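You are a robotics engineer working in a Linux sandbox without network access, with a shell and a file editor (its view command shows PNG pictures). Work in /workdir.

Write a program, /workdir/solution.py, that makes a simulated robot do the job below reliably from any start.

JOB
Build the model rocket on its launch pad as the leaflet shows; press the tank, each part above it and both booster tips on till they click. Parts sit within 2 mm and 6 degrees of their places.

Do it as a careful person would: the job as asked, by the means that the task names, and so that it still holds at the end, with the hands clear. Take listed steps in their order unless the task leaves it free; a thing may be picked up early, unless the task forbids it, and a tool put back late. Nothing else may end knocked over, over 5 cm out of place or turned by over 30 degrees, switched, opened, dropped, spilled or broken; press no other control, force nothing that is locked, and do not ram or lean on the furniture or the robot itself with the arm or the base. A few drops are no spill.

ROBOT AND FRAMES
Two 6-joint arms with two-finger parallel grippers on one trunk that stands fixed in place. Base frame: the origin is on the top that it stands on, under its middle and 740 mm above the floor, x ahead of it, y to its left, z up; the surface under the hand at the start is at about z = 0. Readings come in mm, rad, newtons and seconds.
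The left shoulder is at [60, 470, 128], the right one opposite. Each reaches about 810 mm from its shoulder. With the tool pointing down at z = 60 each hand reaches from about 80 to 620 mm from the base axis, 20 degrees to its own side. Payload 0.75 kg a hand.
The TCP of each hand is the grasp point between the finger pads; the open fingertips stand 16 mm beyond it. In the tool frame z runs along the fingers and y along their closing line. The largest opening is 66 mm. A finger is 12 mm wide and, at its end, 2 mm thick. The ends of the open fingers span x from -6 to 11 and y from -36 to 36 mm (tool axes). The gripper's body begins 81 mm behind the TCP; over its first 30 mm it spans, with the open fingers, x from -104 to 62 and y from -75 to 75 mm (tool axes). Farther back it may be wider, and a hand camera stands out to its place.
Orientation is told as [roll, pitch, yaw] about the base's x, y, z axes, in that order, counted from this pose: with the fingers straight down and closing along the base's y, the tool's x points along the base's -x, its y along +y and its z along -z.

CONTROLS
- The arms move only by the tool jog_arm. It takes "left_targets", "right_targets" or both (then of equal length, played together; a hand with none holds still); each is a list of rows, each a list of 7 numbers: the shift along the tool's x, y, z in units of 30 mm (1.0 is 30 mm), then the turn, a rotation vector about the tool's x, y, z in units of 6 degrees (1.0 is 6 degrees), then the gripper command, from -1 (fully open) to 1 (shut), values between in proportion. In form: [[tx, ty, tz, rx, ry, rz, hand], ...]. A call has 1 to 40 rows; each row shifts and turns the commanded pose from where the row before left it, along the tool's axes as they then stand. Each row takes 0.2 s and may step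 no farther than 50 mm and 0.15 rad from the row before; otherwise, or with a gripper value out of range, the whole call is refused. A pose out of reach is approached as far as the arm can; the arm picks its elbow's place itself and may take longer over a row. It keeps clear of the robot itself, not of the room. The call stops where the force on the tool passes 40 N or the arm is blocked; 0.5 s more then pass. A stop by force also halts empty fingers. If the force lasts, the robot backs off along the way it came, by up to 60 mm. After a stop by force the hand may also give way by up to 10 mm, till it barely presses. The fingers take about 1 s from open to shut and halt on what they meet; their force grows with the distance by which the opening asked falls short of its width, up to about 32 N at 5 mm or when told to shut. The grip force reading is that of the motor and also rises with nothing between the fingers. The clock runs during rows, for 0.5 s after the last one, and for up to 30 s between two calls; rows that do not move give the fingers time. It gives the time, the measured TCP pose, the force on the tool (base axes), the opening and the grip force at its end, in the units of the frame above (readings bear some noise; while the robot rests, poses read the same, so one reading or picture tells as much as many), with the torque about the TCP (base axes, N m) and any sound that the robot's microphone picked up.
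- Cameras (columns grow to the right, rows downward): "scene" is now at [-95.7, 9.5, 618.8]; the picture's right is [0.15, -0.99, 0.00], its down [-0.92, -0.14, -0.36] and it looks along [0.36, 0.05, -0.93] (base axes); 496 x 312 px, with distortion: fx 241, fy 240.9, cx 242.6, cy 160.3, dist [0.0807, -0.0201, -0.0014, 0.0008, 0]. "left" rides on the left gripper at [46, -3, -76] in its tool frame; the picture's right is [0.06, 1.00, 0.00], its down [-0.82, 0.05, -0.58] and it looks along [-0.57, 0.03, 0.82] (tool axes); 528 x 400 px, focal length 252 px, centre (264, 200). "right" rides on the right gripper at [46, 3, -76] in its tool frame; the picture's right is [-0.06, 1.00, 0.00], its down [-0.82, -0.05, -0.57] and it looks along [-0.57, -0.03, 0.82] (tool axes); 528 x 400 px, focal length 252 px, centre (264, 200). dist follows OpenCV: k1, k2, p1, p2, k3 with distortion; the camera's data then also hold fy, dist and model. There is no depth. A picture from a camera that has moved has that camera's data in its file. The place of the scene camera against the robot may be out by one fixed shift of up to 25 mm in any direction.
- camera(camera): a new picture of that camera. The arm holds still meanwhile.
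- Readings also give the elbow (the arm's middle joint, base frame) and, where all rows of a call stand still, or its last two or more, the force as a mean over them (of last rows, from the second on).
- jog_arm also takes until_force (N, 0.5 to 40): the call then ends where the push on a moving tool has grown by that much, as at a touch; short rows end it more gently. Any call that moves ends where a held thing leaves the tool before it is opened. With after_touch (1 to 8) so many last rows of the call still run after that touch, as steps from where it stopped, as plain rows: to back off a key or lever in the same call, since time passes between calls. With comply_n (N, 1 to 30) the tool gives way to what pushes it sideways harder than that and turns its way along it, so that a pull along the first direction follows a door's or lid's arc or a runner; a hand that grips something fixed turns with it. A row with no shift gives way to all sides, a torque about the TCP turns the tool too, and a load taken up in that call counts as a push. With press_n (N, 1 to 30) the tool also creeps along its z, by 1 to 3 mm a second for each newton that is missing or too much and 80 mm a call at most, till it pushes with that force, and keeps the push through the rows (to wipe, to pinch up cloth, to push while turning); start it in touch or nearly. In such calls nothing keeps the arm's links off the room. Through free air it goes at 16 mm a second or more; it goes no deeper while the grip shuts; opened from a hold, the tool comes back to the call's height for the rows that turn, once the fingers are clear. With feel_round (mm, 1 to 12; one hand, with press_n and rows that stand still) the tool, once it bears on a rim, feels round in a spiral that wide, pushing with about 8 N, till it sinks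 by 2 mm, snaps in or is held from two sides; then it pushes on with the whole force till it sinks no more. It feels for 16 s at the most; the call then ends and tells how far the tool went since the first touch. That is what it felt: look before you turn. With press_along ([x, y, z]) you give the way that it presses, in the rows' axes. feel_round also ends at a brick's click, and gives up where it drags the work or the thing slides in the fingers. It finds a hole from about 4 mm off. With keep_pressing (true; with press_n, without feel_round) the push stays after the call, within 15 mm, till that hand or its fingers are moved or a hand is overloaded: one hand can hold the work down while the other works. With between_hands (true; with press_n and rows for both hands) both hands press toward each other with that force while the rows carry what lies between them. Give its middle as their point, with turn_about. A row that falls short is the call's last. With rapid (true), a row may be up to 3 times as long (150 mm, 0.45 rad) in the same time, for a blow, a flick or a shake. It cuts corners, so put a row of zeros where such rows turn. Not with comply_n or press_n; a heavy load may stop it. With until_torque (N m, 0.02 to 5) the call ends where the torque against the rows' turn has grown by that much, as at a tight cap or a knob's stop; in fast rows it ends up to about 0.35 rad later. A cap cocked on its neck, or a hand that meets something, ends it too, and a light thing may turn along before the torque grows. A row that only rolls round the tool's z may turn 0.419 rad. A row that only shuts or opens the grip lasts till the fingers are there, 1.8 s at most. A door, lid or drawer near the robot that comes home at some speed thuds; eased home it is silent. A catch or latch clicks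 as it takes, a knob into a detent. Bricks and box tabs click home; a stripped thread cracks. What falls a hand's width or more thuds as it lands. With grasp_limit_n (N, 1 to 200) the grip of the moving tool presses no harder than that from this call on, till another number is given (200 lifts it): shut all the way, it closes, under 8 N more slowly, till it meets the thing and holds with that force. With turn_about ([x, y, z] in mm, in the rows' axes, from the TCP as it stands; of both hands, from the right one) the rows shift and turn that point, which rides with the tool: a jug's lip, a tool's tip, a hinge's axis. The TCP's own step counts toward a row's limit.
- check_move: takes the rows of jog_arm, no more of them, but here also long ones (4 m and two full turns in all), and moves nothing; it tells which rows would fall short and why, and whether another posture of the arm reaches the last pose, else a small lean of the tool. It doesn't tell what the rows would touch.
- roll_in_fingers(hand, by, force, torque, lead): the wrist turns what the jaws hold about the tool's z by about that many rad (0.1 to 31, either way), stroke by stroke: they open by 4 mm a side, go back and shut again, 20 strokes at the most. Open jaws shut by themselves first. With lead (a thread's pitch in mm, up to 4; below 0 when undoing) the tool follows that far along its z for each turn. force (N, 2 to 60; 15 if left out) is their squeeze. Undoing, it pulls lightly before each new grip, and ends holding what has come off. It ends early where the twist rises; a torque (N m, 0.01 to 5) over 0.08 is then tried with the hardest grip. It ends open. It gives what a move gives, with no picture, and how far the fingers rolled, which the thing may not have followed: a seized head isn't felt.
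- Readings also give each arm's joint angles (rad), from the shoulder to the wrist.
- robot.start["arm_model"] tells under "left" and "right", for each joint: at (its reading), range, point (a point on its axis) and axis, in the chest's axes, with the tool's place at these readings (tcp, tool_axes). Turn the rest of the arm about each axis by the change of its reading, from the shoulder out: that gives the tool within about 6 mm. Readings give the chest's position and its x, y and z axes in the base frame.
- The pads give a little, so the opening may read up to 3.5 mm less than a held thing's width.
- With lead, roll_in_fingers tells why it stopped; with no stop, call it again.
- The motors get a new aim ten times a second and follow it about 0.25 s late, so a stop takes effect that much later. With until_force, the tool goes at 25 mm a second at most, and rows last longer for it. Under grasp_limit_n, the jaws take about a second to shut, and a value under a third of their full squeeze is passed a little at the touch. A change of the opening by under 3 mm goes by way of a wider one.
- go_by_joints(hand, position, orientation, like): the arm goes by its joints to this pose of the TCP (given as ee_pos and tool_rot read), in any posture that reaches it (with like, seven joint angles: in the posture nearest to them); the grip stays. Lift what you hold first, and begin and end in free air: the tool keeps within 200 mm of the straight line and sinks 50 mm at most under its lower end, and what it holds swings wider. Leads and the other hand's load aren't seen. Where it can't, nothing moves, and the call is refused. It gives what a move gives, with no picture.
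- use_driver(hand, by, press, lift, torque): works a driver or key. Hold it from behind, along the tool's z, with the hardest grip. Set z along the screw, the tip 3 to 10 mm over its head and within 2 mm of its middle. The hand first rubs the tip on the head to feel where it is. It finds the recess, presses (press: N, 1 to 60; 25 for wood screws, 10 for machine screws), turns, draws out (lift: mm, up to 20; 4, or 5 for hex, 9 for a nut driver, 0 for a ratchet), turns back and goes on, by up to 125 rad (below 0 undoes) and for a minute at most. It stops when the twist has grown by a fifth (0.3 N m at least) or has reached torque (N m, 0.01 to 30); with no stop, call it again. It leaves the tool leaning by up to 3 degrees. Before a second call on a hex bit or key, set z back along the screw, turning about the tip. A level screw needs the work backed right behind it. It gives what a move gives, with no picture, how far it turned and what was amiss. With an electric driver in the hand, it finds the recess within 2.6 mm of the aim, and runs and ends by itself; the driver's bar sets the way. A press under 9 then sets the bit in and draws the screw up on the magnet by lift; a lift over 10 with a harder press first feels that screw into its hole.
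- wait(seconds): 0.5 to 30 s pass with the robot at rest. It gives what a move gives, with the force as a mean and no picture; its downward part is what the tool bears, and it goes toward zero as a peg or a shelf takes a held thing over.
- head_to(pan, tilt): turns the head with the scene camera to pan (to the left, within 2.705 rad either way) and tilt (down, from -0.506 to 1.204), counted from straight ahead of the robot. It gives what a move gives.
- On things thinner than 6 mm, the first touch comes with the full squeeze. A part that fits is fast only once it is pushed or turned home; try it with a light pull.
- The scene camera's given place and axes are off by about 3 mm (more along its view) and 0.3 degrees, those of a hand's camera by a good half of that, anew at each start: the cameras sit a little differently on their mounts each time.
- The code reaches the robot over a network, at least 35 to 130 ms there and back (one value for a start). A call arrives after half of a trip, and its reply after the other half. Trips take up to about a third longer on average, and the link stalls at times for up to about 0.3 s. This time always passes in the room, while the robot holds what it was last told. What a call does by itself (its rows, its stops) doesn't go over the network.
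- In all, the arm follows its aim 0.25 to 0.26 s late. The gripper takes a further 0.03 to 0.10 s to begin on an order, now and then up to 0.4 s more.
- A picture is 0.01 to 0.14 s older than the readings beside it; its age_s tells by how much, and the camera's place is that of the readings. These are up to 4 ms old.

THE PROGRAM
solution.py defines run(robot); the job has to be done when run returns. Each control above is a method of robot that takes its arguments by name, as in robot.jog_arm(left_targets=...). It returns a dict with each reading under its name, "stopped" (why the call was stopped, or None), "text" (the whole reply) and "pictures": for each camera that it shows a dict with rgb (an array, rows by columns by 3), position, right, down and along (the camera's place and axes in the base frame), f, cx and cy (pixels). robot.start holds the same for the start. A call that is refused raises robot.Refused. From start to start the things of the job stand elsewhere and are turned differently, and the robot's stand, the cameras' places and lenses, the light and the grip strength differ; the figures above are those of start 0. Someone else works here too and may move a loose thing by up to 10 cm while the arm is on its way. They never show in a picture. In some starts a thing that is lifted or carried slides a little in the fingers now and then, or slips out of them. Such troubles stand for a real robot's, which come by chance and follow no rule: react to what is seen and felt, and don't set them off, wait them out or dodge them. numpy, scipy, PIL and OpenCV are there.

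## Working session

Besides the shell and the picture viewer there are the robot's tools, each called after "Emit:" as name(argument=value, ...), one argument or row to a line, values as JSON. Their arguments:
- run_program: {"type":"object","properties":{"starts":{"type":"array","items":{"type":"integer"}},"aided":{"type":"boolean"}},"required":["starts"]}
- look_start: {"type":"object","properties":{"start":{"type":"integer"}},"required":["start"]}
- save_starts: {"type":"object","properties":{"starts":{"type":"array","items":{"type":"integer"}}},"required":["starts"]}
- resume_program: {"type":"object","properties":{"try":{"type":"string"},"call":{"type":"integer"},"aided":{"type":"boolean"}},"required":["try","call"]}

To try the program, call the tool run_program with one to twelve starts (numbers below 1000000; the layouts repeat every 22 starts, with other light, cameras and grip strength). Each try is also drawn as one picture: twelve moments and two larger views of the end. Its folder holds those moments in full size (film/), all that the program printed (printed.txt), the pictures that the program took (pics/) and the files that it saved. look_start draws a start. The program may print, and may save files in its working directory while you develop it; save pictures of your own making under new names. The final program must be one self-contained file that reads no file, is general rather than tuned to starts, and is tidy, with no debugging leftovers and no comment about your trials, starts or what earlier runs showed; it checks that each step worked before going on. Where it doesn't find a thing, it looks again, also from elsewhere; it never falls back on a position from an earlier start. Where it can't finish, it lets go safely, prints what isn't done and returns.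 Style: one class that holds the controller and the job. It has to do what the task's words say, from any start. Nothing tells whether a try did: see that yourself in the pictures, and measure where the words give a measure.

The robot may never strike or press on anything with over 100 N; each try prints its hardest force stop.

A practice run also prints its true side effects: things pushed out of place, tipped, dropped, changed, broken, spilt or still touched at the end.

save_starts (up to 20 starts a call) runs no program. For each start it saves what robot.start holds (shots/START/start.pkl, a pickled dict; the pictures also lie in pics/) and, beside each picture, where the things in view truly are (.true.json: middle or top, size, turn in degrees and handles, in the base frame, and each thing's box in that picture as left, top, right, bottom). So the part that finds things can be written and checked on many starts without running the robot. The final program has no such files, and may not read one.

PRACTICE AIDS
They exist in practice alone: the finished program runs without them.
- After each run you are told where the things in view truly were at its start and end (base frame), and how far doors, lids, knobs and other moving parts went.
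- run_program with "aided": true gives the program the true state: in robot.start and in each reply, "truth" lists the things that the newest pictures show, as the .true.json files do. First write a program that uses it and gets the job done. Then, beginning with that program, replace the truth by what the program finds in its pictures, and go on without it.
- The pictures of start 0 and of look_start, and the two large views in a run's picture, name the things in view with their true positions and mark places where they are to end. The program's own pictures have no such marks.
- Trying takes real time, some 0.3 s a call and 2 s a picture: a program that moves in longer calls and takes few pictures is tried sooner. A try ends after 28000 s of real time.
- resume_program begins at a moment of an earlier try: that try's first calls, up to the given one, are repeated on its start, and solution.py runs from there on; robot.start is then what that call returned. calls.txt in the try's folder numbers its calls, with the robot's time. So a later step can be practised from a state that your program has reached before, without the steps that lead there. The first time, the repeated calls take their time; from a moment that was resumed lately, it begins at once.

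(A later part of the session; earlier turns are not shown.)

```bash
cd /workdir; cat src/e_kinematics.py src/f_tables.py
```

```text
# -------------------------------------------------------------------------------- kinematics

JOINTS = [0, 1, 3, 4, 5, 6]              # the robot lists seven joints, of which these move
UPPER_ARM_ELEVATION = 1.3748             # with the shoulder joint at zero
JOINT_AXES = np.eye(3)[[2, 1, 1, 0, 1, 0]]
TOOL_AHEAD = rot((0, -np.pi / 2, 0)) @ TOOL_DOWN
SAFE_WRIST_BEND = 0.35
FULL_OPENING = 66.0
JOINT_STIFFNESS = np.array([150, 260, 230, 60, 60, 30])      # N m per rad
LARGEST_BIAS = np.array([0.015, 0.013, 0.018, 0.015, 0.02, 0.025])


def read_frame(readings, hand):
    turn = Rotation.from_euler("xyz", readings[f"{hand}_tool_rot"]).as_matrix()
    return pose(turn @ TOOL_DOWN, readings[f"{hand}_ee_pos"])


def jog_rows(frames, opening):
    """The rows of jog_arm that lead from each of these tool frames to the next."""
    steps = [inverse(start) @ end for start, end in zip(frames, frames[1:])]
    grip = 1 - 2 * opening / FULL_OPENING
    return [np.r_[step[:3, 3] / 30, rotvec(step[:3, :3]) / (6 * DEG), grip].tolist() for step in steps]


def forward(arm, joints):
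    """The tool frame, the places of the joints, and the Jacobian about the TCP."""
    upper, fore, hand = arm.lengths
    angles = joints - np.array([0, UPPER_ARM_ELEVATION, np.pi / 2 - UPPER_ARM_ELEVATION, 0, 0, 0])
    turn, place, axes, places = np.eye(3), arm.shoulder, [], []
    for axis, angle, link in zip(JOINT_AXES, angles, (0, upper, fore, 0, 0, hand)):
        axes.append(turn @ axis)
        places.append(place)
        turn = turn @ rot(axis * angle)
        place = place + link * turn[:, 0]
    axes, places = np.array(axes), np.array(places)
    return pose(turn @ TOOL_AHEAD, place), places, np.c_[np.cross(axes, place - places), axes].T


def backward(arm, tool):
    """Joints for a tool frame, and how much reach is left; beyond reach the wrist is drawn in."""
    upper, fore, hand = arm.lengths
    x, y, z = tool[:3, 3] - hand * tool[:3, 2] - arm.shoulder
    farthest = np.sqrt(max((upper + fore - 4) ** 2 - z * z, 1e4))
    radial = min(np.hypot(x, y), farthest)
    span = np.hypot(radial, z)
    lift = np.arctan2(z, radial) + np.arccos(min((upper ** 2 + span ** 2 - fore ** 2) / (2 * upper * span), 1))
    slope = np.arctan2(z - upper * np.sin(lift), radial - upper * np.cos(lift))
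    waist = np.arctan2(y, x)
    wrist = rot((0, slope, 0)) @ rot((0, 0, -waist)) @ tool[:3, :3] @ TOOL_AHEAD.T
    joints = np.array([waist, UPPER_ARM_ELEVATION - lift, np.pi / 2 - slope - UPPER_ARM_ELEVATION + lift,
                       np.arctan2(wrist[1, 0], -wrist[2, 0]), np.arccos(np.clip(wrist[0, 0], -1, 1)),
                       np.arctan2(wrist[0, 1], wrist[0, 2])])
    return joints, farthest - np.hypot(x, y)


def gravity_levers(arm, joints):
    """Per joint, the lever (m) on which the hand's weight turns it forward."""
    tool, _, jacobian = forward(arm, joints)
    return -(jacobian[2] + np.cross(jacobian[3:].T, -110 * tool[:3, 2])[:, 2]) / 1000


def true_tool(arm, joints):
    """Where the tool truly is at these joint readings, and its Jacobian for the arm's errors."""
    levers = gravity_levers(arm, joints)
    offsets, flex, mount = arm.errors.reshape(3, 6)
    tool, _, jacobian = forward(arm, joints + offsets + flex * levers)
    mounting = np.kron(np.eye(2), tool[:3, :3])
    return tool @ pose(rot(mount[3:]), mount[:3]), np.hstack([jacobian, jacobian * levers, mounting])


def joints_for(arm, tool):
    """The joint readings at which the tool truly is at this frame, and the reach that is left."""
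    offsets, flex, mount = arm.errors.reshape(3, 6)
    joints, spare = backward(arm, tool @ inverse(pose(rot(mount[3:]), mount[:3])))
    return joints - offsets - flex * gravity_levers(arm, joints - offsets), spare


def motor_aim(arm, joints, direction):
    """The aim that brings the soft joints here against weight and friction, moving that way,
    and presses the held part straight down with the arm's push."""
    levers = gravity_levers(arm, joints)
    sag = levers * (0, 0.044, 0.030, 0.05, 0.12, 0)
    friction = np.array([0.005, 0.027 * abs(levers[1]), 0.006, 0.002, 0.003, 0.005])
    aim = joints - sag + friction * direction + arm.bias
    if arm.push:
        tool, _, jacobian = forward(arm, joints)
        sinking = -(jacobian.T @ carried_to(tool[:3, :3] @ arm.grip[:3, 3]).T)[:, 2] / 1000
        aim += arm.push * sinking / JOINT_STIFFNESS
    return aim


# --------------------------------------------------------------------------------- clearance

PINCH = np.array([5.0, 0.0, 8.0])        # where the pads hold a part, in the tool frame
BODY_BALLS = np.array(
    [(x, y, z, 4) for x in np.linspace(-104, 62, 8) for y in (-35, -12, 12, 35) for z in (-81, -111)]
    + [(x, y, z, 4) for x in np.linspace(-45, 45, 5) for y in (-75, -55, 55, 75) for z in (-81, -111)]
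    + [(0, 0, z, 50) for z in (-140, -170, -200)], float)


def hand_balls(opening):
    """The gripper as balls (x, y, z, radius) in the tool frame."""
    points = []
    for side in (1, -1):
        end, middle, *root = finger_corners(opening, side)
        points += [*np.linspace(end + 1.5 * UP, middle, 8), *np.linspace(*root, 3)]
    points = np.array(points)
    points = np.vstack([*points, *(points[:, :2] + points[:, 2:]) / 2])
    return np.vstack([np.c_[points, np.zeros(len(points))], BODY_BALLS])


def robot_distance(balls, shoulders):
    """The least distance of some balls from the camera's mast and head and the bases of the arms."""
    x, y, z, radii = balls.T
    distances = [np.hypot(0.93 * (x + 4 + 0.38 * np.maximum(z - 96, 0)), y) - 27,
                 np.maximum(np.hypot(x, y) - 56, z - 70), np.linalg.norm([x + 120, y, z - 630], axis=0) - 85]
    for shoulder in shoulders:
        radial = np.hypot(x - shoulder[0], y - shoulder[1])
        distances += [np.maximum(radial - 92, z - 110), np.maximum(radial - 66, z - 175)]
    return (np.min(distances, 0) - radii).min()


def shape_distance(shape, frame, balls):
    """The least distance between a shape and some balls; far ones count as 50 mm."""
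    local = apply(inverse(frame), balls[:, :3])
    near = np.linalg.norm(local - shape.middle, axis=1) - balls[:, 3] < shape.radius + 50
    if not near.any():
        return 50.0
    return min(((local[near] @ solid[:, :3].T + solid[:, 3]).max(1) - balls[near, 3]).min() for solid in shape.solids)


# ----------------------------------------------------------------------------------- the job

def describe(width, hold, turns, symmetry, base, seats, entry, clicks):
    """How a part is gripped and where it goes.

    width: across the fingers; hold: the point to pinch; turns: the hand's turns about the part
    (degrees); symmetry: in how many turns it looks the same; base: what it goes on; seats: its
    frames on the pad; entry: how far above its seat it first meets the base; clicks: whether it
    is pressed on.
    """
    return Record(width=width, hold=hold, turns=turns, symmetry=symmetry, base=base, seats=seats,
                  entry=entry, clicks=clicks)


ROUND = 24
PARTS = {
    "tail": describe(52, (0, 0, 38), (0, 90), 2, "pad", [upright(z=16)], 19, False),
    "fin": describe(5, (17, 0, 33), (0, 180), 1, "tail",
                [upright(yaw=yaw * DEG) @ shift((16.95, 0, 22)) for yaw in (45, 135, 225, 315)], 54, False),
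    "tank": describe(52, (0, 0, 34), (90,), 2, "tail", [upright(z=76)], 11.8, True),
    "booster": describe(27, (0, 0, 79), (0,), ROUND, "tank", [upright(x, 0, 29.8) for x in (RING, -RING)], 70, False),
    "tip": describe(27, (0, 0, 11), (0,), ROUND, "booster", [upright(x, 0, 117.8) for x in (RING, -RING)], 8.3, True),
    "adapter": describe(52, (0, 0, 11.5), (0,), ROUND, "tank", [upright(z=134)], 9, True),
    "upper stage": describe(38, (0, 0, 20), (0,), ROUND, "adapter", [upright(z=156)], 9, True),
    "nose": describe(38, (0, 0, 12.5), (0,), ROUND, "upper stage", [upright(z=196)], 9, True),
}
ROUND_KINDS = [kind for kind, each in PARTS.items() if each.symmetry == ROUND]
SCENE_SLOTS = slice(36, 39)              # the filter holds 18 errors of each arm, then this camera's shift
LEANS = (0, 10, -10, 20, -20, 30, -30, 40, 50, 60)
TABLE_AREA = (-130, 520, -480, 480)
SCENE_ORDER = ("leaflet", "pad", "tank", "rack", "stand", "tail", "booster", "booster",
               "upper stage", "nose", "adapter", "tip", "tip")
SCENE_TURNS = {"leaflet": range(-48, 49, 4), "tank": range(0, 180, 12), "stand": range(0, 180, 12),
               "rack": range(0, 360, 8), "fin": range(0, 360, 15)}
SWEEP = [(x, y) for y in (0, 180, -180, 340, -340) for x in (290, 90)]
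FREE_SPOTS = [upright(x, y) for x in range(100, 381, 35) for y in range(-280, 281, 35)]
ASIDES = [np.zeros(3)] * 2 + [rot(UP * turn * DEG) @ (1.8, 0, 0) for turn in (0, 180, 90, 270)]
CARRYING_HEIGHT = 110                    # clears the tallest loose part, wherever it has been put
REGRIP_COST = 8
ATTEMPTS = 14


def grasp_frame(part, turn, lean):
    """The tool in the part's frame; a positive lean brings the camera's side down."""
    turned = rot(UP * turn * DEG) @ rot((0, -lean * DEG, 0)) @ TOOL_DOWN
    return pose(turned, part.hold) @ shift(-PINCH)


def turned_frames(count):
    return [upright(yaw=2 * np.pi * index / count) for index in range(count)]


def middle_of(thing):
    return apply(thing.frame, thing.shape.middle)


def top_of(thing):
    return apply(thing.frame, thing.shape.corners)[:, 2].max()


def heading(tool):
    return np.arctan2(-tool[0, 1], tool[1, 1])
```

```bash
cd /workdir; cat src/g_class1.py
```

```text
class RocketBuilder:
    """Drives the two arms, keeps track of the things on the table, and builds the rocket."""

    def __init__(self, robot):
        self.robot = robot
        self.readings = dict(robot.start)
        self.heard = ""
        self.arms = [self.new_arm(hand, 18 * index) for index, hand in enumerate(("left", "right"))]
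        offsets = np.array([0.9, 1.0, 1.0, 2.0, 2.0, 1.5]) * DEG
        flex = np.array([0.01, 1.5, 2.0, 8.0, 8.0, 0.01]) * DEG
        mount = np.array([1.5, 1.5, 1.5, 0.4 * DEG, 0.4 * DEG, 0.4 * DEG])
        self.covariance = np.diag(np.r_[offsets, flex, mount, offsets, flex, mount, 14, 14, 14] ** 2)
        self.scene, self.scene_shift = None, np.zeros(3)
        self.things, self.mounted = [], []
        added = {kind: self.add_thing(kind) for kind in SCENE_ORDER}
        for place in RACK_PLACES:
            self.add_thing("fin", added["rack"], place)
        self.rocket = added["pad"]

    def new_arm(self, hand, slot):
        model, chest = self.readings["arm_model"][hand], np.array(self.readings["chest position"])
        _, shoulder, elbow, _, wrist, _ = np.array(model["point"])[JOINTS] + chest
        tool = read_frame(self.readings, hand)
        arm = Record(hand=hand, slots=slice(slot, slot + 18), shoulder=shoulder,
                     lengths=[length(elbow - shoulder), length(wrist - elbow), length(model["tcp"] + chest - wrist)],
                     limits=(np.array(model["range"])[JOINTS] + (0.05, -0.05)).T, errors=np.zeros(18),
                     camera=inverse(tool) @ camera_frame(self.readings["pictures"][hand]), off_centre=0.0,
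                     direction=np.zeros(6), bias=np.zeros(6), push=0, command=tool, opening=FULL_OPENING,
                     held=None, grip=None, first_grip=None, parked=False, calibrated=False, mishaps=[])
        arm.joints = arm.goal = backward(arm, tool)[0]
        return arm

    # ------------------------------------------------------------------------ moving the arms

    def call(self, control, **arguments):
        """Runs a control of the robot and takes in its readings."""
        reply = getattr(self.robot, control)(**arguments)
        self.readings.update(reply)
        self.heard += reply["text"]
        for arm in self.arms:
            joints = backward(arm, read_frame(self.readings, arm.hand))[0]
            drift = np.r_[np.zeros(12), np.full(3, 0.5), np.full(3, 0.002)] ** 2 * length(joints - arm.joints)
            self.covariance[arm.slots, arm.slots] += np.diag(drift)
            arm.joints = joints
            if self.holds_something(arm):
                arm.held.frame = self.tool(arm) @ arm.grip
        return reply

    def tool(self, arm):
        return true_tool(arm, arm.joints)[0]

    def width(self, arm):
        return self.readings[f"{arm.hand}_grip_width"]

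    def holds_something(self, arm):
        return arm.held is not None and self.width(arm) > 0.4 * arm.held.part.width

    def send(self, arm, frames):
        """Commands these tool frames in turn; tells whether the arm got through them all."""
        steps = [arm.command]
        for frame in frames:
            start, twist = steps[-1], twist_between(steps[-1], frame)
            pieces = int(max(length(twist[:3]) / 48, length(twist[3:]) / 0.145)) + 1
            steps += [nudge(start, twist * (piece + 1) / pieces) for piece in range(pieces)]
        rows, arm.command = jog_rows(steps, arm.opening), steps[-1]
        for first in range(0, len(rows), 40):
            reply = self.call("jog_arm", **{f"{arm.hand}_targets": rows[first:first + 40]})
            if reply["stopped"] or "out of reach" in reply["text"]:
                self.get_in_step(arm)
                return False
        return True

    def get_in_step(self, arm):
        """Gives the robot an absolute aim, since its aim is unknown at the start and after a stop."""
        arm.bias, arm.direction, arm.push, arm.goal = np.zeros(6), np.zeros(6), 0, arm.joints
        arm.command = forward(arm, motor_aim(arm, arm.joints, arm.direction))[0]
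        try:
            self.call("go_by_joints", hand=arm.hand, position=arm.command[:3, 3].tolist(),
                      orientation=Rotation.from_matrix(arm.command[:3, :3] @ TOOL_DOWN).as_euler("xyz").tolist(),
                      like=list(self.readings[f"{arm.hand}_joint angles"]))
        except self.robot.Refused:
            arm.command = read_frame(self.readings, arm.hand)

    def follow(self, arm, legs, step=35):
        """Moves along legs (lists of joint readings), easing into and out of each."""
        frames = []
        for leg in legs:
            leg = np.vstack([arm.goal, np.clip(leg, *arm.limits)])
            tools = [forward(arm, joints)[0] for joints in leg]
            twists = [twist_between(a, b) for a, b in zip(tools, tools[1:])]
            effort = np.cumsum([0] + [max(length(t[:3]) / step, length(t[3:]) / 0.125, 1e-6) for t in twists])
            speeds = np.ones(int(effort[-1]) + 2)
            speeds[0], speeds[-2:] = 0.6, (0.7, 0.3)
            for progress in np.cumsum(speeds) / speeds.sum() * effort[-1]:
                joints = np.array([np.interp(progress, effort, column) for column in leg.T])
                arm.direction = np.clip(arm.direction + (joints - arm.goal) / 0.0015, -1, 1)
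                arm.goal = joints
                frames.append(forward(arm, motor_aim(arm, joints, arm.direction))[0])
        arm.parked = False
        if not self.send(arm, frames):
            arm.mishaps.append(legs[-1][-1])
            raise RuntimeError(f"the {arm.hand} arm stopped short")
        arm.goal = arm.joints

    def trim(self, arm, target):
        """Learns how far the joints fell short of a frame, so that the next move makes up for it."""
        short = joints_for(arm, target)[0] - arm.joints
        arm.bias = np.clip(arm.bias + 0.6 * np.abs(arm.direction) * short, -LARGEST_BIAS, LARGEST_BIAS)
        arm.direction[short * arm.direction < -0.003] = 0

    def line(self, arm, start, end):
        """Joint readings along a straight move of the tool."""
        twist = twist_between(start, end)
        count = int(max(length(twist[:3]) / 20, length(twist[3:]) / 0.15)) + 1
        return [joints_for(arm, nudge(start, twist * (index + 1) / count))[0] for index in range(count)]

    def glide(self, arm, target, step=20):
        self.follow(arm, [self.line(arm, self.tool(arm), target)], step)

    def lift(self, arm, height):
        self.glide(arm, shift(UP * height) @ self.tool(arm))

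    def miss(self, arm, target, point=PINCH):
        return apply(self.tool(arm), point) - apply(target, point)

    def settle(self, arm, target, tolerance, point=PINCH):
        """Glides to a frame and corrects till a point of the tool is that close sideways."""
        for _ in range(5):
            self.glide(arm, target, step=15)
            self.trim(arm, target)
            miss = self.miss(arm, target, point)
            if length(miss[:2]) < tolerance and abs(miss[2]) < tolerance + 1:
                break

    def press(self, arm, force):
        """Presses the held part straight down; no force leaves it at rest where it has got to."""
        if not (force and arm.push):
            arm.goal = arm.joints
        arm.push, arm.direction = force, np.zeros(6)
        aim = forward(arm, motor_aim(arm, arm.goal, arm.direction))[0]
        return self.send(arm, [nudge(arm.command, twist_between(arm.command, aim) / 2), aim])

    def set_opening(self, arm, opening):
        arm.opening = min(opening, FULL_OPENING)
        if not any(self.send(arm, [arm.command] * 2) for _ in range(3)):
            raise RuntimeError(f"the {arm.hand} fingers were stopped")

    # ------------------------------------------------------------------------- keeping clear

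    def clearance(self, arm, joints, opening, load=np.zeros((0, 3))):
        """The least distance from the arm and its load (points in the tool frame) to the room."""
        tool, places, _ = forward(arm, joints + arm.errors[:6])
        hand = np.vstack([hand_balls(opening), np.c_[load, np.zeros(len(load))]])
        hand[:, :3] = apply(tool, hand[:, :3])
        forearm = np.c_[np.linspace(places[2], places[4], 10), np.full(10, 40)]
        lowest = (hand[:, 2] - hand[:, 3] + 8 * (hand[:, 3] == 0)).min()
        return min(lowest, robot_distance(hand, [each.shoulder for each in self.arms]), robot_distance(forearm, []),
                   *(shape_distance(thing.shape, thing.frame, np.vstack([hand, forearm]))
                     for thing in self.things if thing is not arm.held))

    def within_limits(self, arm, joints):
        return (joints > arm.limits[0]).all() and (joints < arm.limits[1]).all() and joints[4] > SAFE_WRIST_BEND

    def passable(self, arm, legs):
        """Asks the robot whether the arm gets along these legs without meeting the robot itself."""
        path = np.clip(np.vstack(legs), *arm.limits)[::-1]
        frames = [forward(arm, motor_aim(arm, joints, 0))[0] for joints in path[::len(path) // 40 + 1]]
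        rows = jog_rows([arm.command] + frames[::-1], arm.opening)
        return "fall short" not in self.robot.check_move(**{f"{arm.hand}_targets": rows})["text"]

    def travel(self, arm, target):
        """Goes up, across and down to a frame, as low as keeps the arm and its load clear."""
        load = apply(arm.grip, arm.held.shape.corners[::2]) if arm.held else PINCH[None]
        start, routes = self.tool(arm), []
        high = max(start[2, 3], target[2, 3])
        if length(start[:2, 3] - target[:2, 3]) > 100:
            high = max(high, CARRYING_HEIGHT - (load @ start[2, :3]).min())
        for level in (high, high + 40, high + 90, max(high, 150) + 140):
            ends = [shift(UP * (level - frame[2, 3])) @ frame for frame in (start, target)]
            first, last = (np.clip(joints_for(arm, frame)[0], *arm.limits) for frame in ends)
            drawn_in = np.r_[(first[0] + last[0]) / 2, -0.35, 1.75, 0, 1.7, (first[5] + last[5]) / 2]
            for corners in ([first, last], [first, drawn_in, last])[:2 if level > high else 1]:
                across = np.vstack([np.linspace(a, b, int(np.abs(b - a).dot((20, 15, 15, 3, 8, 3))) + 2)[1:]
                                    for a, b in zip(corners, corners[1:])])
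                rise, fall = self.line(arm, start, ends[0]), self.line(arm, ends[1], target)
                gaps = [self.clearance(arm, joints, arm.opening, load) for joints in (rise[-1], *across)]
                detour = level - high + 60 * (len(corners) - 2)
                legs = [rise, across, fall][int(level < start[2, 3] + 1):2 + int(level > target[2, 3] + 1)]
                routes.append((min(*gaps, 22) - detour / 40 - 18 * (not self.passable(arm, legs)), legs))
            if max(route[0] for route in routes) >= 22 - (level + 40 - high) / 40:
                break
        self.follow(arm, max(routes, key=lambda route: route[0])[1])

    def park(self, arm):
        """Takes the hand out of the way and out of the scene camera's view of the table."""
        if not arm.parked:
            self.travel(arm, pose(TOOL_DOWN, (arm.shoulder[0] + 230, arm.shoulder[1], 240)))
            arm.parked = True
        if arm.held and not self.holds_something(arm):
            thing, arm.held = arm.held, None
            thing.frame, thing.lost, thing.seen = upright(*thing.frame[:2, 3]), True, False
        if not arm.held and arm.opening < FULL_OPENING:
            self.set_opening(arm, FULL_OPENING)
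```

```bash
cd /workdir; cat src/g_class2.py
```

```text
    # ------------------------------------------------------------------ keeping track of things

    def add_thing(self, kind, holder=None, place=None):
        """A thing that is yet to be found; a fin has the rack as its holder, and its place there."""
        size = len(self.covariance)
        self.covariance = np.pad(self.covariance, (0, 6))
        self.things.append(Record(kind=kind, shape=SHAPES[kind], part=PARTS.get(kind), slots=slice(size, size + 6),
                                  frame=shift((-1000, 0, 0)), holder=holder, place=place, lost=holder is None,
                                  seen=False, handled=False, not_at=[]))
        return self.things[-1]

    def looks(self, thing):
        """The shape by which a thing is found."""
        members = [(each.shape, each.place) for each in self.things if each.holder is thing]
        if members:
            return joined([(thing.shape, np.eye(4))] + members)
        return LEAFLET_FOOT if thing.kind == "leaflet" else thing.shape

    def others(self, thing):
        return [each for each in self.things if each is not thing and each.holder is not thing and not each.lost]

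    def place_roughly(self, thing, frame, spread, turn, anchor=slice(0, 0), lever=np.zeros((6, 0))):
        """Forgets a thing's place but for this frame, whose error may follow that of an anchor."""
        thing.frame, thing.lost = frame, False
        self.covariance[thing.slots] = lever @ self.covariance[anchor]
        self.covariance[:, thing.slots] = self.covariance[thing.slots].T.copy()
        self.covariance[thing.slots, thing.slots] = lever @ self.covariance[anchor, anchor] @ lever.T
        self.loosen(thing, (spread, spread, 2.5 if thing.kind == "booster" else 0.4, 0.004, 0.004, turn))
        for each in self.things:
            if each.holder is thing:
                self.place_on(each, thing, each.place)

    def place_on(self, thing, base, place):
        self.place_roughly(thing, base.frame @ place, 1.5, 0.02, base.slots, carried_to(base.frame[:3, :3] @ place[:3, 3]))

    def loosen(self, thing, spreads):
        self.covariance[thing.slots, thing.slots] += np.diag(np.square(spreads))

    def relative_jacobian(self, arm, thing):
        """How the filter's errors move a thing as the arm's camera sees it."""
        tool, jacobian = true_tool(arm, arm.joints)
        result = np.zeros((6, len(self.covariance)))
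        result[:, arm.slots] = -carried_to(thing.frame[:3, 3] - tool[:3, 3]) @ jacobian
        result[:, thing.slots] = np.eye(6)
        return result

    def relative_covariance(self, arm, thing):
        jacobian = self.relative_jacobian(arm, thing)
        return jacobian @ self.covariance @ jacobian.T + np.diag(np.square([0.8, 0.8, 0.8, 0.007, 0.007, 0.01]))

    def absorb(self, arm, thing, fit):
        """Updates the arms' errors and the things' places with an edge fit."""
        jacobian = self.relative_jacobian(arm, thing)
        lever = carried_to(fit.frame[:3, 3] - apply(fit.frame, thing.shape.middle))
        floor = lever @ np.diag(np.square([0.35, 0.35, 0.5, 0.008, 0.008, 0.008])) @ lever.T
        soften = np.linalg.inv(np.eye(6) + fit.information @ floor)
        information = soften @ fit.information
        pull = information @ twist_between(thing.frame, fit.frame) + soften @ fit.pull
        cross = self.covariance @ jacobian.T
        gain = cross @ np.linalg.inv(np.eye(6) + information @ jacobian @ cross)
        change = gain @ pull
        self.covariance -= gain @ information @ cross.T
        self.covariance = (self.covariance + self.covariance.T) / 2
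        self.scene_shift = self.scene_shift + change[SCENE_SLOTS]
        for each in self.arms:
            each.errors = each.errors + change[each.slots]
        for each in self.things:
            each.frame = nudge(each.frame, change[each.slots])
        thing.seen, thing.lost, thing.not_at = True, False, []

    # ------------------------------------------------------------------------- the hand cameras

    def hand_view(self, arm):
        picture = self.call("camera", camera=arm.hand)["pictures"][arm.hand]
        return make_view(picture, self.tool(arm) @ arm.camera)

    def aim_view(self, arm, view, target):
        """Places the view by the newest estimates and lists what may hide the target in it."""
        tool = self.tool(arm)
        view.frame = tool @ arm.camera
        if arm.held:
            arm.held.frame = tool @ arm.grip
        view.blockers = [(fingers_shape(self.width(arm)), tool, 2.0)]
        view.blockers += [(thing.shape, thing.frame, 1.0) for thing in self.others(target)
                          if length(thing.frame[:2, 3] - target.frame[:2, 3]) < 150]

    def locate(self, arm, view, thing, radius=0):
        """Finds a thing in the view, where it was or within a radius; tells whether that worked."""
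        self.aim_view(arm, view, thing)
        shape, covariance, fits = self.looks(thing), self.relative_covariance(arm, thing), []
        if covariance[5, 5] < 0.2 ** 2 or thing.kind in ROUND_KINDS:
            fits.append(best_fit(view, shape, thing.frame, covariance))
        if radius and not any(is_good(view, shape, fit, 0.65) for fit in fits):
            wide = covariance + np.diag(np.square([4, 4, 0, 0, 0, 0]))
            wide[5], wide[:, 5], wide[5, 5] = 0, 0, 0.12 ** 2
            for start in self.guesses(view, thing, radius):
                fits.append(best_fit(view, shape, start, wide))
                if is_good(view, shape, fits[-1], 0.8):
                    break
        fits = [fit for fit in fits if is_good(view, shape, fit, 0.55)]
        if not fits:
            return False
        best = max(fits, key=lambda fit: fit.score - length(fit.frame[:2, 3] - thing.frame[:2, 3]) / 1500
                   - 0.1 * thing.seen * abs(yaw_between(thing.frame, fit.frame)))
        twist, yaw = twist_between(thing.frame, best.frame), yaw_between(thing.frame, best.frame)
        if abs(yaw) > 0.3 or twist[:2] @ np.linalg.solve(covariance[:2, :2], twist[:2]) > 14:
            self.place_roughly(thing, nudge(thing.frame, np.r_[twist[:2], 0, 0, 0, yaw]), 40, 0.5)
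        self.absorb(arm, thing, best)
        return True

    def guesses(self, view, thing, radius):
        """Frames near a thing's last place where the colours suit it, the least turned first."""
        shape, others, (x, y, _) = self.looks(thing), self.others(thing), middle_of(thing)
        masks = without(view, [other for other in others if other.kind not in (thing.kind, "rack", "stand")])
        masks["black"] = np.maximum(masks["black"], 0.75 * masks["grey"])
        rest = shift(-thing.frame[:3, 3] * (1, 1, 0)) @ thing.frame
        rests = [turned @ rest for turned in turned_frames(24 if thing.kind in SCENE_TURNS else 1)]
        frames = []
        for score, frame in colour_search(view, masks, shape, rests, (x - radius, x + radius, y - radius, y + radius)):
            centre = apply(frame, shape.middle)
            taken = any(other.kind == thing.kind and length(middle_of(other) - centre) < 22 for other in others)
            if score > 0.3 and not taken and length(centre[:2] - (x, y)) < 1.4 * radius:
                frames.append(frame)
        if thing.kind in ("pad", "tail"):
            return [frame @ upright(yaw=yaw * DEG) for frame in frames[:1] for yaw in sorted(range(-80, 81, 20), key=abs)]
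        return frames[:4]

    def overview(self, arm, thing, distance, yaw, tilt=25):
        """Goes to the least awkward frame from which the camera sees a thing from that far."""
        options = []
        for turn in (0, 0.5, -0.5, 1.2, -1.2):
            for lean in (0, 15, 30, 45, -15):
                axes = rot(UP * (yaw + turn)) @ rot((0, -lean * DEG, 0)) @ TOOL_DOWN
                sight = axes @ rot((0, -tilt * DEG, 0)) @ UP
                tool = pose(axes, middle_of(thing) - distance * sight - axes @ arm.camera[:3, 3])
                cost = self.reach_cost(arm, tool, 0) + 2 * abs(turn)
                if cost < np.inf:
                    cost += max(20 - self.clearance(arm, joints_for(arm, tool)[0], arm.opening), 0) ** 2 / 15
                options.append((cost, tool))
        cost, tool = min(options, key=lambda option: option[0])
        if cost < 15:
            self.travel(arm, tool)
        return cost < 15

    def find(self, arm, thing, yaw):
        """Looks for a thing from near by, then from higher up and from other sides."""
        for distance, turn in ((210, 0), (310, 0), (270, 1.3), (270, -1.3)):
            target = thing.holder or thing
            if self.overview(arm, target, distance, yaw + turn):
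                view = self.hand_view(arm)
                if self.locate(arm, view, target, 130):
                    if target is thing or self.locate(arm, view, thing):
                        return
                    target, thing.holder = thing, None
        target.lost = True
        target.not_at.append(middle_of(target)[:2])
        raise RuntimeError(f"the {target.kind} is not to be seen")

    def calibrate(self, arm):
        """Looks at the pad from three sides, which shows the errors of the arm's joints."""
        toward = self.rocket.frame[:2, 3] - arm.shoulder[:2]
        self.loosen(self.rocket, (6, 6, 0, 0, 0, 0))
        for turn in (0.0, -1.3, 1.3):
            self.find(arm, self.rocket, np.arctan2(toward[1], toward[0]) + turn)
        arm.calibrated = True
        self.park(arm)

    def check_grip(self, arm, view):
        """Measures how the held part sits in the fingers; tells whether it shows there."""
        thing, tool = arm.held, self.tool(arm)
        self.aim_view(arm, view, thing)
        del view.blockers[1:]
        spread = carried_to(tool[:3, :3] @ (arm.first_grip[:3, 3] - PINCH)) @ np.kron(np.eye(2), tool[:3, :3])
        firm, slid = (best_fit(view, thing.shape, tool @ arm.first_grip, spread @ np.diag(np.square(spreads)) @ spread.T)
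                      for spreads in ((1.2, 1.8, 1.2, 0.012, 0.02, 0.03), (4, 1.8, 6, 0.02, 0.15, 0.05)))
        fit = slid if slid.score > firm.score + 0.05 else firm
        if fit.score < 0.5 or fit.matched < 15:
            return False
        thing.frame, arm.grip = fit.frame, inverse(tool) @ fit.frame
        arm.off_centre = np.clip(apply(arm.grip, thing.part.hold)[1], -3, 3)
        if fit is slid:
            arm.first_grip = arm.grip
        return True

    def refit(self, arm, view, member):
        """Fits one mounted part by itself, as it has some play on its seat."""
        self.aim_view(arm, view, self.rocket)
        view.blockers += [(SHAPES[each.kind], self.rocket.frame @ each.frame, 0.3)
                          for each in self.mounted if each is not member]
        shape, spreads = SHAPES[member.kind], (0.8, 0.8, 0.3, 0.003, 0.003, 0.02)
        fit = best_fit(view, shape, self.rocket.frame @ member.frame, np.diag(np.square(spreads)))
        if is_good(view, shape, fit, 0.55):
            frame = inverse(self.rocket.frame) @ fit.frame
            member.frame = upright(*frame[:2, 3], member.seat[2, 3], yaw_between(np.eye(4), frame))

    # ------------------------------------------------------------------------- the scene camera

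    def scene_view(self):
        """A picture of the scene camera, with all but the table masked out."""
        picture = self.call("camera", camera="scene")["pictures"]["scene"]
        view = make_view(picture, shift(self.scene_shift) @ camera_frame(picture))
        masks = colour_masks(view)
        table = cv2.erode((masks["table"] > 0.5).astype(np.uint8), np.ones((5, 5)))
        on_table = np.zeros(table.shape, np.float32)
        fill_outline(on_table, cv2.findNonZero(table), 1)
        for mask in masks.values():
            mask *= cv2.dilate(on_table, np.ones((5, 5)))
        return view

    def survey(self):
        """Parks the arms, and finds with the scene camera what is lost or has left its place."""
        for arm in self.arms:
            self.park(arm)
        view = self.scene_view()
        changed = changes(view, self.scene or view)
        vacated = changed & (colour_masks(view)["table"] > 0.5)
        for thing in self.things:
            covered = covered_by(view, [thing])
            if thing.lost or not thing.holder and (vacated & covered).sum() > 0.3 * covered.sum():
                self.seek(view, thing, 1 - 0.4 * ~changed if self.scene else 1)
        self.scene = view

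    def seek(self, view, thing, weights):
        """Places a thing where the scene camera shows it, or else where a hand is to look next."""
        shape, last = self.looks(thing), middle_of(thing)[:2]
        rest = upright(yaw=yaw_between(np.eye(4), thing.frame))
        rests = [upright(yaw=turn * DEG) @ rest for turn in SCENE_TURNS.get(thing.kind, (0,))]
        found = colour_search(view, without(view, self.others(thing), weights), shape, rests, TABLE_AREA)
        if thing.lost:
            frames = [frame for score, frame in found[:3 * len(rests)] if score > 0.15]
            frames += [shift((x, y, 0)) @ rest for x, y in ([last] if thing.handled else []) + SWEEP]
            frames = [frame for frame in frames
                      if all(length(apply(frame, shape.middle)[:2] - place) > 50 for place in thing.not_at)]
        else:
            frames = [frame for score, frame in found[:1]
                      if score > 0.4 and 20 < length(apply(frame, shape.middle)[:2] - last) < 140]
        for frame in frames[:1]:
            sight = frame[:3, 3] - view.frame[:3, 3]
            lever = np.zeros((6, 3))
            lever[:2] = np.c_[np.eye(2), -sight[:2] / sight[2]]
            self.place_roughly(thing, frame, 7, 0.08 if thing.kind in ("rack", "tank") else 0.5, SCENE_SLOTS, lever)
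```

```bash
cd /workdir; cat src/g_class3.py
```

```text
    # -------------------------------------------------------------------------------- planning

    def reach_cost(self, arm, tool, rise):
        """The strain of holding the tool here and `rise` above, or infinity if out of reach."""
        joints, spare = backward(arm, tool)
        above, spare_above = backward(arm, shift(UP * rise) @ tool)
        spare = min(spare, spare_above)
        if spare < 8 or not (self.within_limits(arm, joints) and self.within_limits(arm, above)):
            return np.inf
        slant = np.arccos(np.clip(-tool[2, 2], -1, 1))
        mishaps = sum(np.abs(joints - earlier).max() < 0.22 for earlier in arm.mishaps)
        return (2 * max(1 - spare / 70, 0) ** 2 + 0.08 * joints[5] ** 2 + 3 * max(abs(joints[5]) - 2.7, 0)
                + 2.5 * slant ** 2 + 0.5 * joints[3] ** 2 + 3 * mishaps)

    def best_turn(self, arm, station, grasp, bound=np.inf):
        """Of the turns that a station allows, the best to hold a part in: (cost, the part's frame)."""
        frames = [station.frame @ turned for turned in turned_frames(station.turns)]
        costs = [self.reach_cost(arm, each @ grasp, station.rise) for each in frames]
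        best = (np.inf, None)
        for index in np.argsort(costs):
            if costs[index] >= min(best[0], bound):
                break
            tools = [shift(UP * up) @ frames[index] @ grasp for up in (0, station.rise / 2)]
            gap = min(self.clearance(arm, joints_for(arm, tool)[0], station.opening) for tool in tools)
            cost = costs[index] + max(7 - gap, 0) ** 2 / 8
            if cost < best[0]:
                best = (cost, frames[index])
        return best

    def pick_station(self, thing):
        return Record(frame=thing.frame, turns=thing.part.symmetry, rise=40,
                      opening=min(thing.part.width + 20, FULL_OPENING))

    def seat_station(self, thing, seat):
        return Record(frame=self.rocket.frame @ seat, turns=thing.part.symmetry, rise=thing.part.entry + 15,
                      opening=thing.part.width + 10)

    def best_grasp(self, thing, stations, arms):
        """The arm and grasp that serve all stations best; the grasp is told for the first one."""
        best = Record(cost=np.inf, thing=thing)
        for lean, arm, turn in product(LEANS, arms, thing.part.turns):
            grasp, cost, frames = grasp_frame(thing.part, turn, lean), 3 * (thing.kind == "fin" and turn == 180), []
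            for station in stations:
                strain, frame = self.best_turn(arm, station, grasp, best.cost - cost)
                cost, frames = cost + strain, frames + [frame]
                if cost >= best.cost:
                    break
            else:
                best = Record(cost=cost, thing=thing, arm=arm, grasp=inverse(stations[0].frame) @ frames[0] @ grasp)
        return best

    def plan_for(self, thing, seat, arms):
        """The best way to take a part to a seat: in one go, or else by way of a new grip."""
        source, goal = self.pick_station(thing), self.seat_station(thing, seat)
        plan, regrip = self.best_grasp(thing, [source, goal], arms), False
        if plan.cost > REGRIP_COST:
            first = self.best_grasp(thing, [source], arms)
            first.cost += REGRIP_COST + self.best_grasp(thing, [goal], self.arms).cost
            if first.cost < plan.cost:
                plan, regrip = first, True
        plan.seat, plan.regrip = seat, regrip
        return plan

    def plan(self, kind):
        """The next part of a kind with its seat, chosen so that the others can follow."""
        things = [thing for thing in self.things if thing.kind == kind]
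        seats = [seat for seat in PARTS[kind].seats if not any(np.allclose(seat, each.seat) for each in self.mounted)]
        plans = [[self.plan_for(thing, seat, self.arms) for seat in seats] for thing in things]
        rows, columns = linear_sum_assignment([[min(plan.cost, 1e3) for plan in row] for row in plans])
        return min((plans[row][column] for row, column in zip(rows, columns)),
                   key=lambda plan: (not plan.thing.handled, plan.cost))

    def free_spot(self, arm):
        """The tool frame that stands the held part on a clear spot near the pad's line."""
        thing, best = arm.held, (np.inf, None)
        for spot in sorted(FREE_SPOTS, key=lambda spot: abs(spot[1, 3] - self.rocket.frame[1, 3])):
            ball = np.array([[*spot[:2, 3], 15, np.hypot(*thing.shape.corners[:, :2].T).max()]])
            gap = min(shape_distance(each.shape, each.frame, ball) for each in self.others(thing))
            cost = abs(spot[1, 3] - self.rocket.frame[1, 3]) / 50 + max(30 - gap, 0) ** 2 / 50
            station = Record(frame=spot, turns=ROUND, rise=40, opening=thing.part.width + 12)
            strain, frame = self.best_turn(arm, station, inverse(arm.grip), best[0] - cost)
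            if cost + strain < best[0]:
                best = (cost + strain, frame @ inverse(arm.grip))
        if best[1] is None:
            raise RuntimeError(f"there is no place to put the {thing.kind} down")
        return best[1]
```

```bash
cd /workdir; cat src/g_class4.py
```

```text
    # ------------------------------------------------------------------- picking and letting go

    def confirm(self, arm, thing, tolerance):
        """Looks that a thing is still about where it was last seen."""
        before = middle_of(thing)
        if not self.locate(arm, self.hand_view(arm), thing, 30) or length(middle_of(thing) - before) > tolerance:
            arm.mishaps.append(arm.joints)
            raise RuntimeError(f"the {thing.kind} is not where it was")

    def pick(self, rough):
        """Finds the part of a plan and grips it; gives the plan as it then stands."""
        arm, thing = rough.arm, rough.thing
        self.find(arm, thing, heading(thing.frame @ rough.grasp))
        plan = self.plan_for(thing, rough.seat, [arm])
        if plan.cost > rough.cost + 4:
            raise RuntimeError(f"the {thing.kind} stands otherwise than was planned for")

        def grasp(rise):
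            return shift(UP * rise) @ thing.frame @ plan.grasp @ shift((0, -arm.off_centre, 0))

        rise = top_of(thing) - apply(thing.frame, thing.part.hold)[2] + 20
        self.travel(arm, grasp(rise))
        self.confirm(arm, thing, 16)
        arm.opening = self.pick_station(thing).opening
        self.settle(arm, grasp(rise - 6), 2.5)
        self.settle(arm, grasp(0), 1.5)
        self.confirm(arm, thing, 8)
        if length(self.miss(arm, grasp(0))) > 2:
            self.settle(arm, grasp(0), 1.2)
        self.set_opening(arm, 0)
        thing.holder, thing.handled = None, True
        if not -5 < self.width(arm) - thing.part.width < 2 or self.width(arm) < 2:
            self.set_opening(arm, self.pick_station(thing).opening)
            arm.mishaps.append(arm.joints)
            raise RuntimeError(f"the fingers did not get the {thing.kind}")
        grip = inverse(self.tool(arm)) @ thing.frame
        arm.grip = arm.first_grip = shift((0, arm.off_centre - apply(grip, thing.part.hold)[1], 0)) @ grip
        arm.held = thing
        return plan

    def release(self, arm):
        """Opens the fingers and draws the hand up off the part."""
        thing = arm.held
        self.set_opening(arm, thing.part.width + 12)
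        arm.held = None
        self.place_roughly(thing, thing.frame, 3, 0.05)
        self.lift(arm, top_of(thing) - apply(thing.frame, thing.part.hold)[2] + 25)
        self.set_opening(arm, FULL_OPENING)

    def set_down(self, arm):
        """Stands the held part on the table."""
        thing, target = arm.held, self.free_spot(arm)
        self.travel(arm, shift(UP * 30) @ target)
        self.settle(arm, shift(UP * 1.5) @ target, 2)
        self.press(arm, 8)
        self.press(arm, 0)
        self.release(arm)
        self.place_roughly(thing, upright(*thing.frame[:2, 3], 0, yaw_between(np.eye(4), thing.frame)), 3, 0.05)

    def give_up_grip(self, arm, reason):
        """Ends an attempt that needs a new grip on the part."""
        if self.holds_something(arm):
            self.set_down(arm)
        raise RuntimeError(reason)

    # ------------------------------------------------------------------------------- mounting

    def base_of(self, thing, seat):
        bases = [each for each in self.mounted if each.kind == thing.part.base]
        return min(bases, key=lambda each: length(each.seat[:3, 3] - seat[:3, 3]), default=None)

    def tool_over(self, arm, seat, height):
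        """The tool frame that holds the part that high above its seat, allowing for the base's play."""
        base = self.base_of(arm.held, seat)
        play = base.frame @ inverse(base.seat) if base else np.eye(4)
        return self.rocket.frame @ shift(UP * height) @ play @ seat @ inverse(arm.grip)

    def height_over(self, arm, seat):
        return self.miss(arm, self.tool_over(arm, seat, 0), arm.grip[:3, 3])[2]

    def look_down(self, arm, seat, radius=0):
        """Measures the held part and the rocket in one picture; tells whether the rocket shows."""
        view, base = self.hand_view(arm), self.base_of(arm.held, seat)
        if not (self.holds_something(arm) and self.check_grip(arm, view)):
            self.give_up_grip(arm, f"the {arm.held.kind} is not in the fingers as it was")
        found = self.locate(arm, view, self.rocket, radius)
        if found and base:
            self.refit(arm, view, base)
        return found

    def approach(self, plan):
        """Carries the held part to above its seat; gives the seat, turned as suits the arm."""
        arm, thing = plan.arm, plan.thing
        above = max(thing.part.entry + 22, self.rocket.shape.height + 12 - plan.seat[2, 3])
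        for rise, choice in ((0, 0), (0, 0), (70, -1), (70, 0), (0, 0)):
            cost, frame = self.best_turn(arm, self.seat_station(thing, plan.seat), inverse(arm.grip))
            if plan.regrip or cost > plan.cost + REGRIP_COST:
                self.give_up_grip(arm, f"the {thing.kind} needs another grip to reach its seat")
            seat = inverse(self.rocket.frame) @ frame
            expected = self.tool_over(arm, seat, above)
            sides = [shift(UP * rise) @ expected @ shift((-8, y, 0)) for y in ((0,) if thing.kind == "fin" else (65, -65))]
            sides.sort(key=lambda tool: self.reach_cost(arm, tool, 0)
                       + max(15 - self.clearance(arm, joints_for(arm, tool)[0], thing.part.width), 0))
            self.travel(arm, sides[choice])
            if self.look_down(arm, seat, 130):
                change = twist_between(expected, self.tool_over(arm, seat, above))
                if length(change[:3]) < 12 and length(change[3:]) < 0.15:
                    self.glide(arm, self.tool_over(arm, seat, above))
                    return seat
        self.rocket.lost = True
        raise RuntimeError("the launch pad is not to be seen")

    def enter(self, arm, seat, aside):
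        """Lowers the held part in small, corrected steps to just inside the mouth of its seat."""
        foot, height = arm.grip[:3, 3], arm.held.part.entry + 3.5

        def aim(level):
            return shift(aside) @ self.tool_over(arm, seat, level)

        self.settle(arm, aim(height), 0.8, foot)
        self.loosen(self.rocket, (1, 1, 0, 0, 0, 0.02))
        while height > arm.held.part.entry - 3:
            height -= 2 if length(self.miss(arm, aim(0), foot)[:2]) < 0.9 else 1
            self.glide(arm, aim(height))
            self.trim(arm, aim(self.height_over(arm, seat)))

    def click_home(self, arm, seat):
        """Presses ever harder, as long as the part gives way, till it clicks; tells whether it did."""
        for force in (6, 10, 14, 18, 23, 28, 33):
            clicked = "snap" in self.heard
            if not self.press(arm, force) or clicked:
                break
            if "snap" not in self.heard and force > 6 and arm.held.part.entry - self.height_over(arm, seat) < force / 9:
                break
        self.press(arm, 0)
        return "snap" in self.heard

    def slide_home(self, arm, seat):
        """Slides a loose-fitting part down its seat; tells whether it got to the bottom."""
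        entry = arm.held.part.entry
        for force in (6, 10):
            if self.height_over(arm, seat) > entry - 2.5:
                self.press(arm, force)
        arm.goal, arm.push = arm.joints, 0
        for needed, level in ((entry - 1.5, entry - 10), (entry - 6, 2)):
            height = self.height_over(arm, seat)
            if height > needed:
                return False
            self.glide(arm, shift(UP * (level - height)) @ self.tool(arm), step=8)
        self.press(arm, 8)
        self.press(arm, 0)
        return self.height_over(arm, seat) < 7

    def insert(self, arm, seat):
        """Puts the held part on its seat, trying a little to each side where it doesn't go in."""
        part = arm.held.part
        for aside in ASIDES:
            self.settle(arm, self.tool_over(arm, seat, part.entry + 8), 1.5, arm.grip[:3, 3])
            before, bias = self.rocket.frame, arm.bias
            if not self.look_down(arm, seat) or length(twist_between(before, self.rocket.frame)[:3]) > 6:
                arm.mishaps.append(arm.joints)
                raise RuntimeError("the launch pad is not where it was")
            self.heard = ""
            self.enter(arm, seat, aside)
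            if self.click_home(arm, seat) if part.clicks else self.slide_home(arm, seat):
                return
            arm.bias = bias
            self.lift(arm, part.entry + 8 - self.height_over(arm, seat))
        arm.mishaps.append(arm.joints)
        self.give_up_grip(arm, f"the {arm.held.kind} does not go on")

    def inspect(self, arm, thing, seat):
        """Looks that a part which doesn't click has stayed on its seat."""
        self.place_on(thing, self.rocket, seat)
        self.loosen(thing, (0, 0, 2, 0.02, 0.02, 0))
        view = self.hand_view(arm)
        self.locate(arm, view, self.rocket)
        if not self.locate(arm, view, thing):
            self.find(arm, thing, heading(self.tool(arm)))
        miss = twist_between(self.rocket.frame @ seat, thing.frame)
        if length(miss[:2]) > 3.5 or miss[2] > 3 or length(miss[3:5]) > 6 * DEG:
            raise RuntimeError(f"the {thing.kind} does not sit right")

    def place(self, plan):
        arm, thing = plan.arm, plan.thing
        seat = self.approach(plan)
        self.insert(arm, seat)
        try:
            self.release(arm)
        finally:
            if thing.part.clicks:
                self.record(plan)
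        if not thing.part.clicks:
            self.inspect(arm, thing, seat)
            self.record(plan)

    def record(self, plan):
        """Makes a part one with the rocket."""
        self.things = [each for each in self.things if each is not plan.thing]
        self.mounted.append(Record(kind=plan.thing.kind, seat=plan.seat, frame=plan.seat))
        self.rocket.shape = joined([(SHAPES["pad"], np.eye(4))] + [(SHAPES[each.kind], each.frame) for each in self.mounted])

    # --------------------------------------------------------------------------------- the job

    def fetch(self, kind):
        """Plans for the next part of a kind and picks it up."""
        while True:
            plan = self.plan(kind)
            if plan.cost > 4 * REGRIP_COST:
                plan.thing.lost = True
                plan.thing.not_at.append(middle_of(plan.thing)[:2])
                raise RuntimeError(f"the {kind} is out of reach")
            if plan.arm.calibrated:
                return self.pick(plan)
            self.calibrate(plan.arm)

    def mount(self, kind):
        """Puts the next part of a kind on the rocket, starting over after each setback."""
        done, plan = len(self.mounted), None
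        for _ in range(ATTEMPTS):
            try:
                self.survey()
                if not any(arm.held for arm in self.arms):
                    plan = self.fetch(kind)
                    self.lift(plan.arm, 25)
                self.place(plan)
            except (RuntimeError, self.robot.Refused) as setback:
                print(f"Setback: {setback}.")
            if len(self.mounted) > done:
                return True
        return False

    def withdraw(self, arm):
        """Puts down what the hand still holds and parks it."""
        for _ in range(3):
            try:
                if self.holds_something(arm):
                    self.set_down(arm)
                return self.park(arm)
            except (RuntimeError, self.robot.Refused) as setback:
                print(f"Setback: {setback}.")

    def build(self):
        steps = [kind for kind, part in PARTS.items() for _ in part.seats]
        try:
            if not self.scene:
                for arm in self.arms:
                    self.get_in_step(arm)
                self.call("head_to", pan=0.0, tilt=1.2)
            for kind in steps[len(self.mounted):]:
                if not self.mount(kind):
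                    break
        finally:
            for arm in self.arms:
                self.withdraw(arm)
            missing = steps[len(self.mounted):]
            print(f"Not done: {', '.join(missing)}." if missing else "The rocket is built.")


def run(robot):
    cv2.setNumThreads(1)
    RocketBuilder(robot).build()
```

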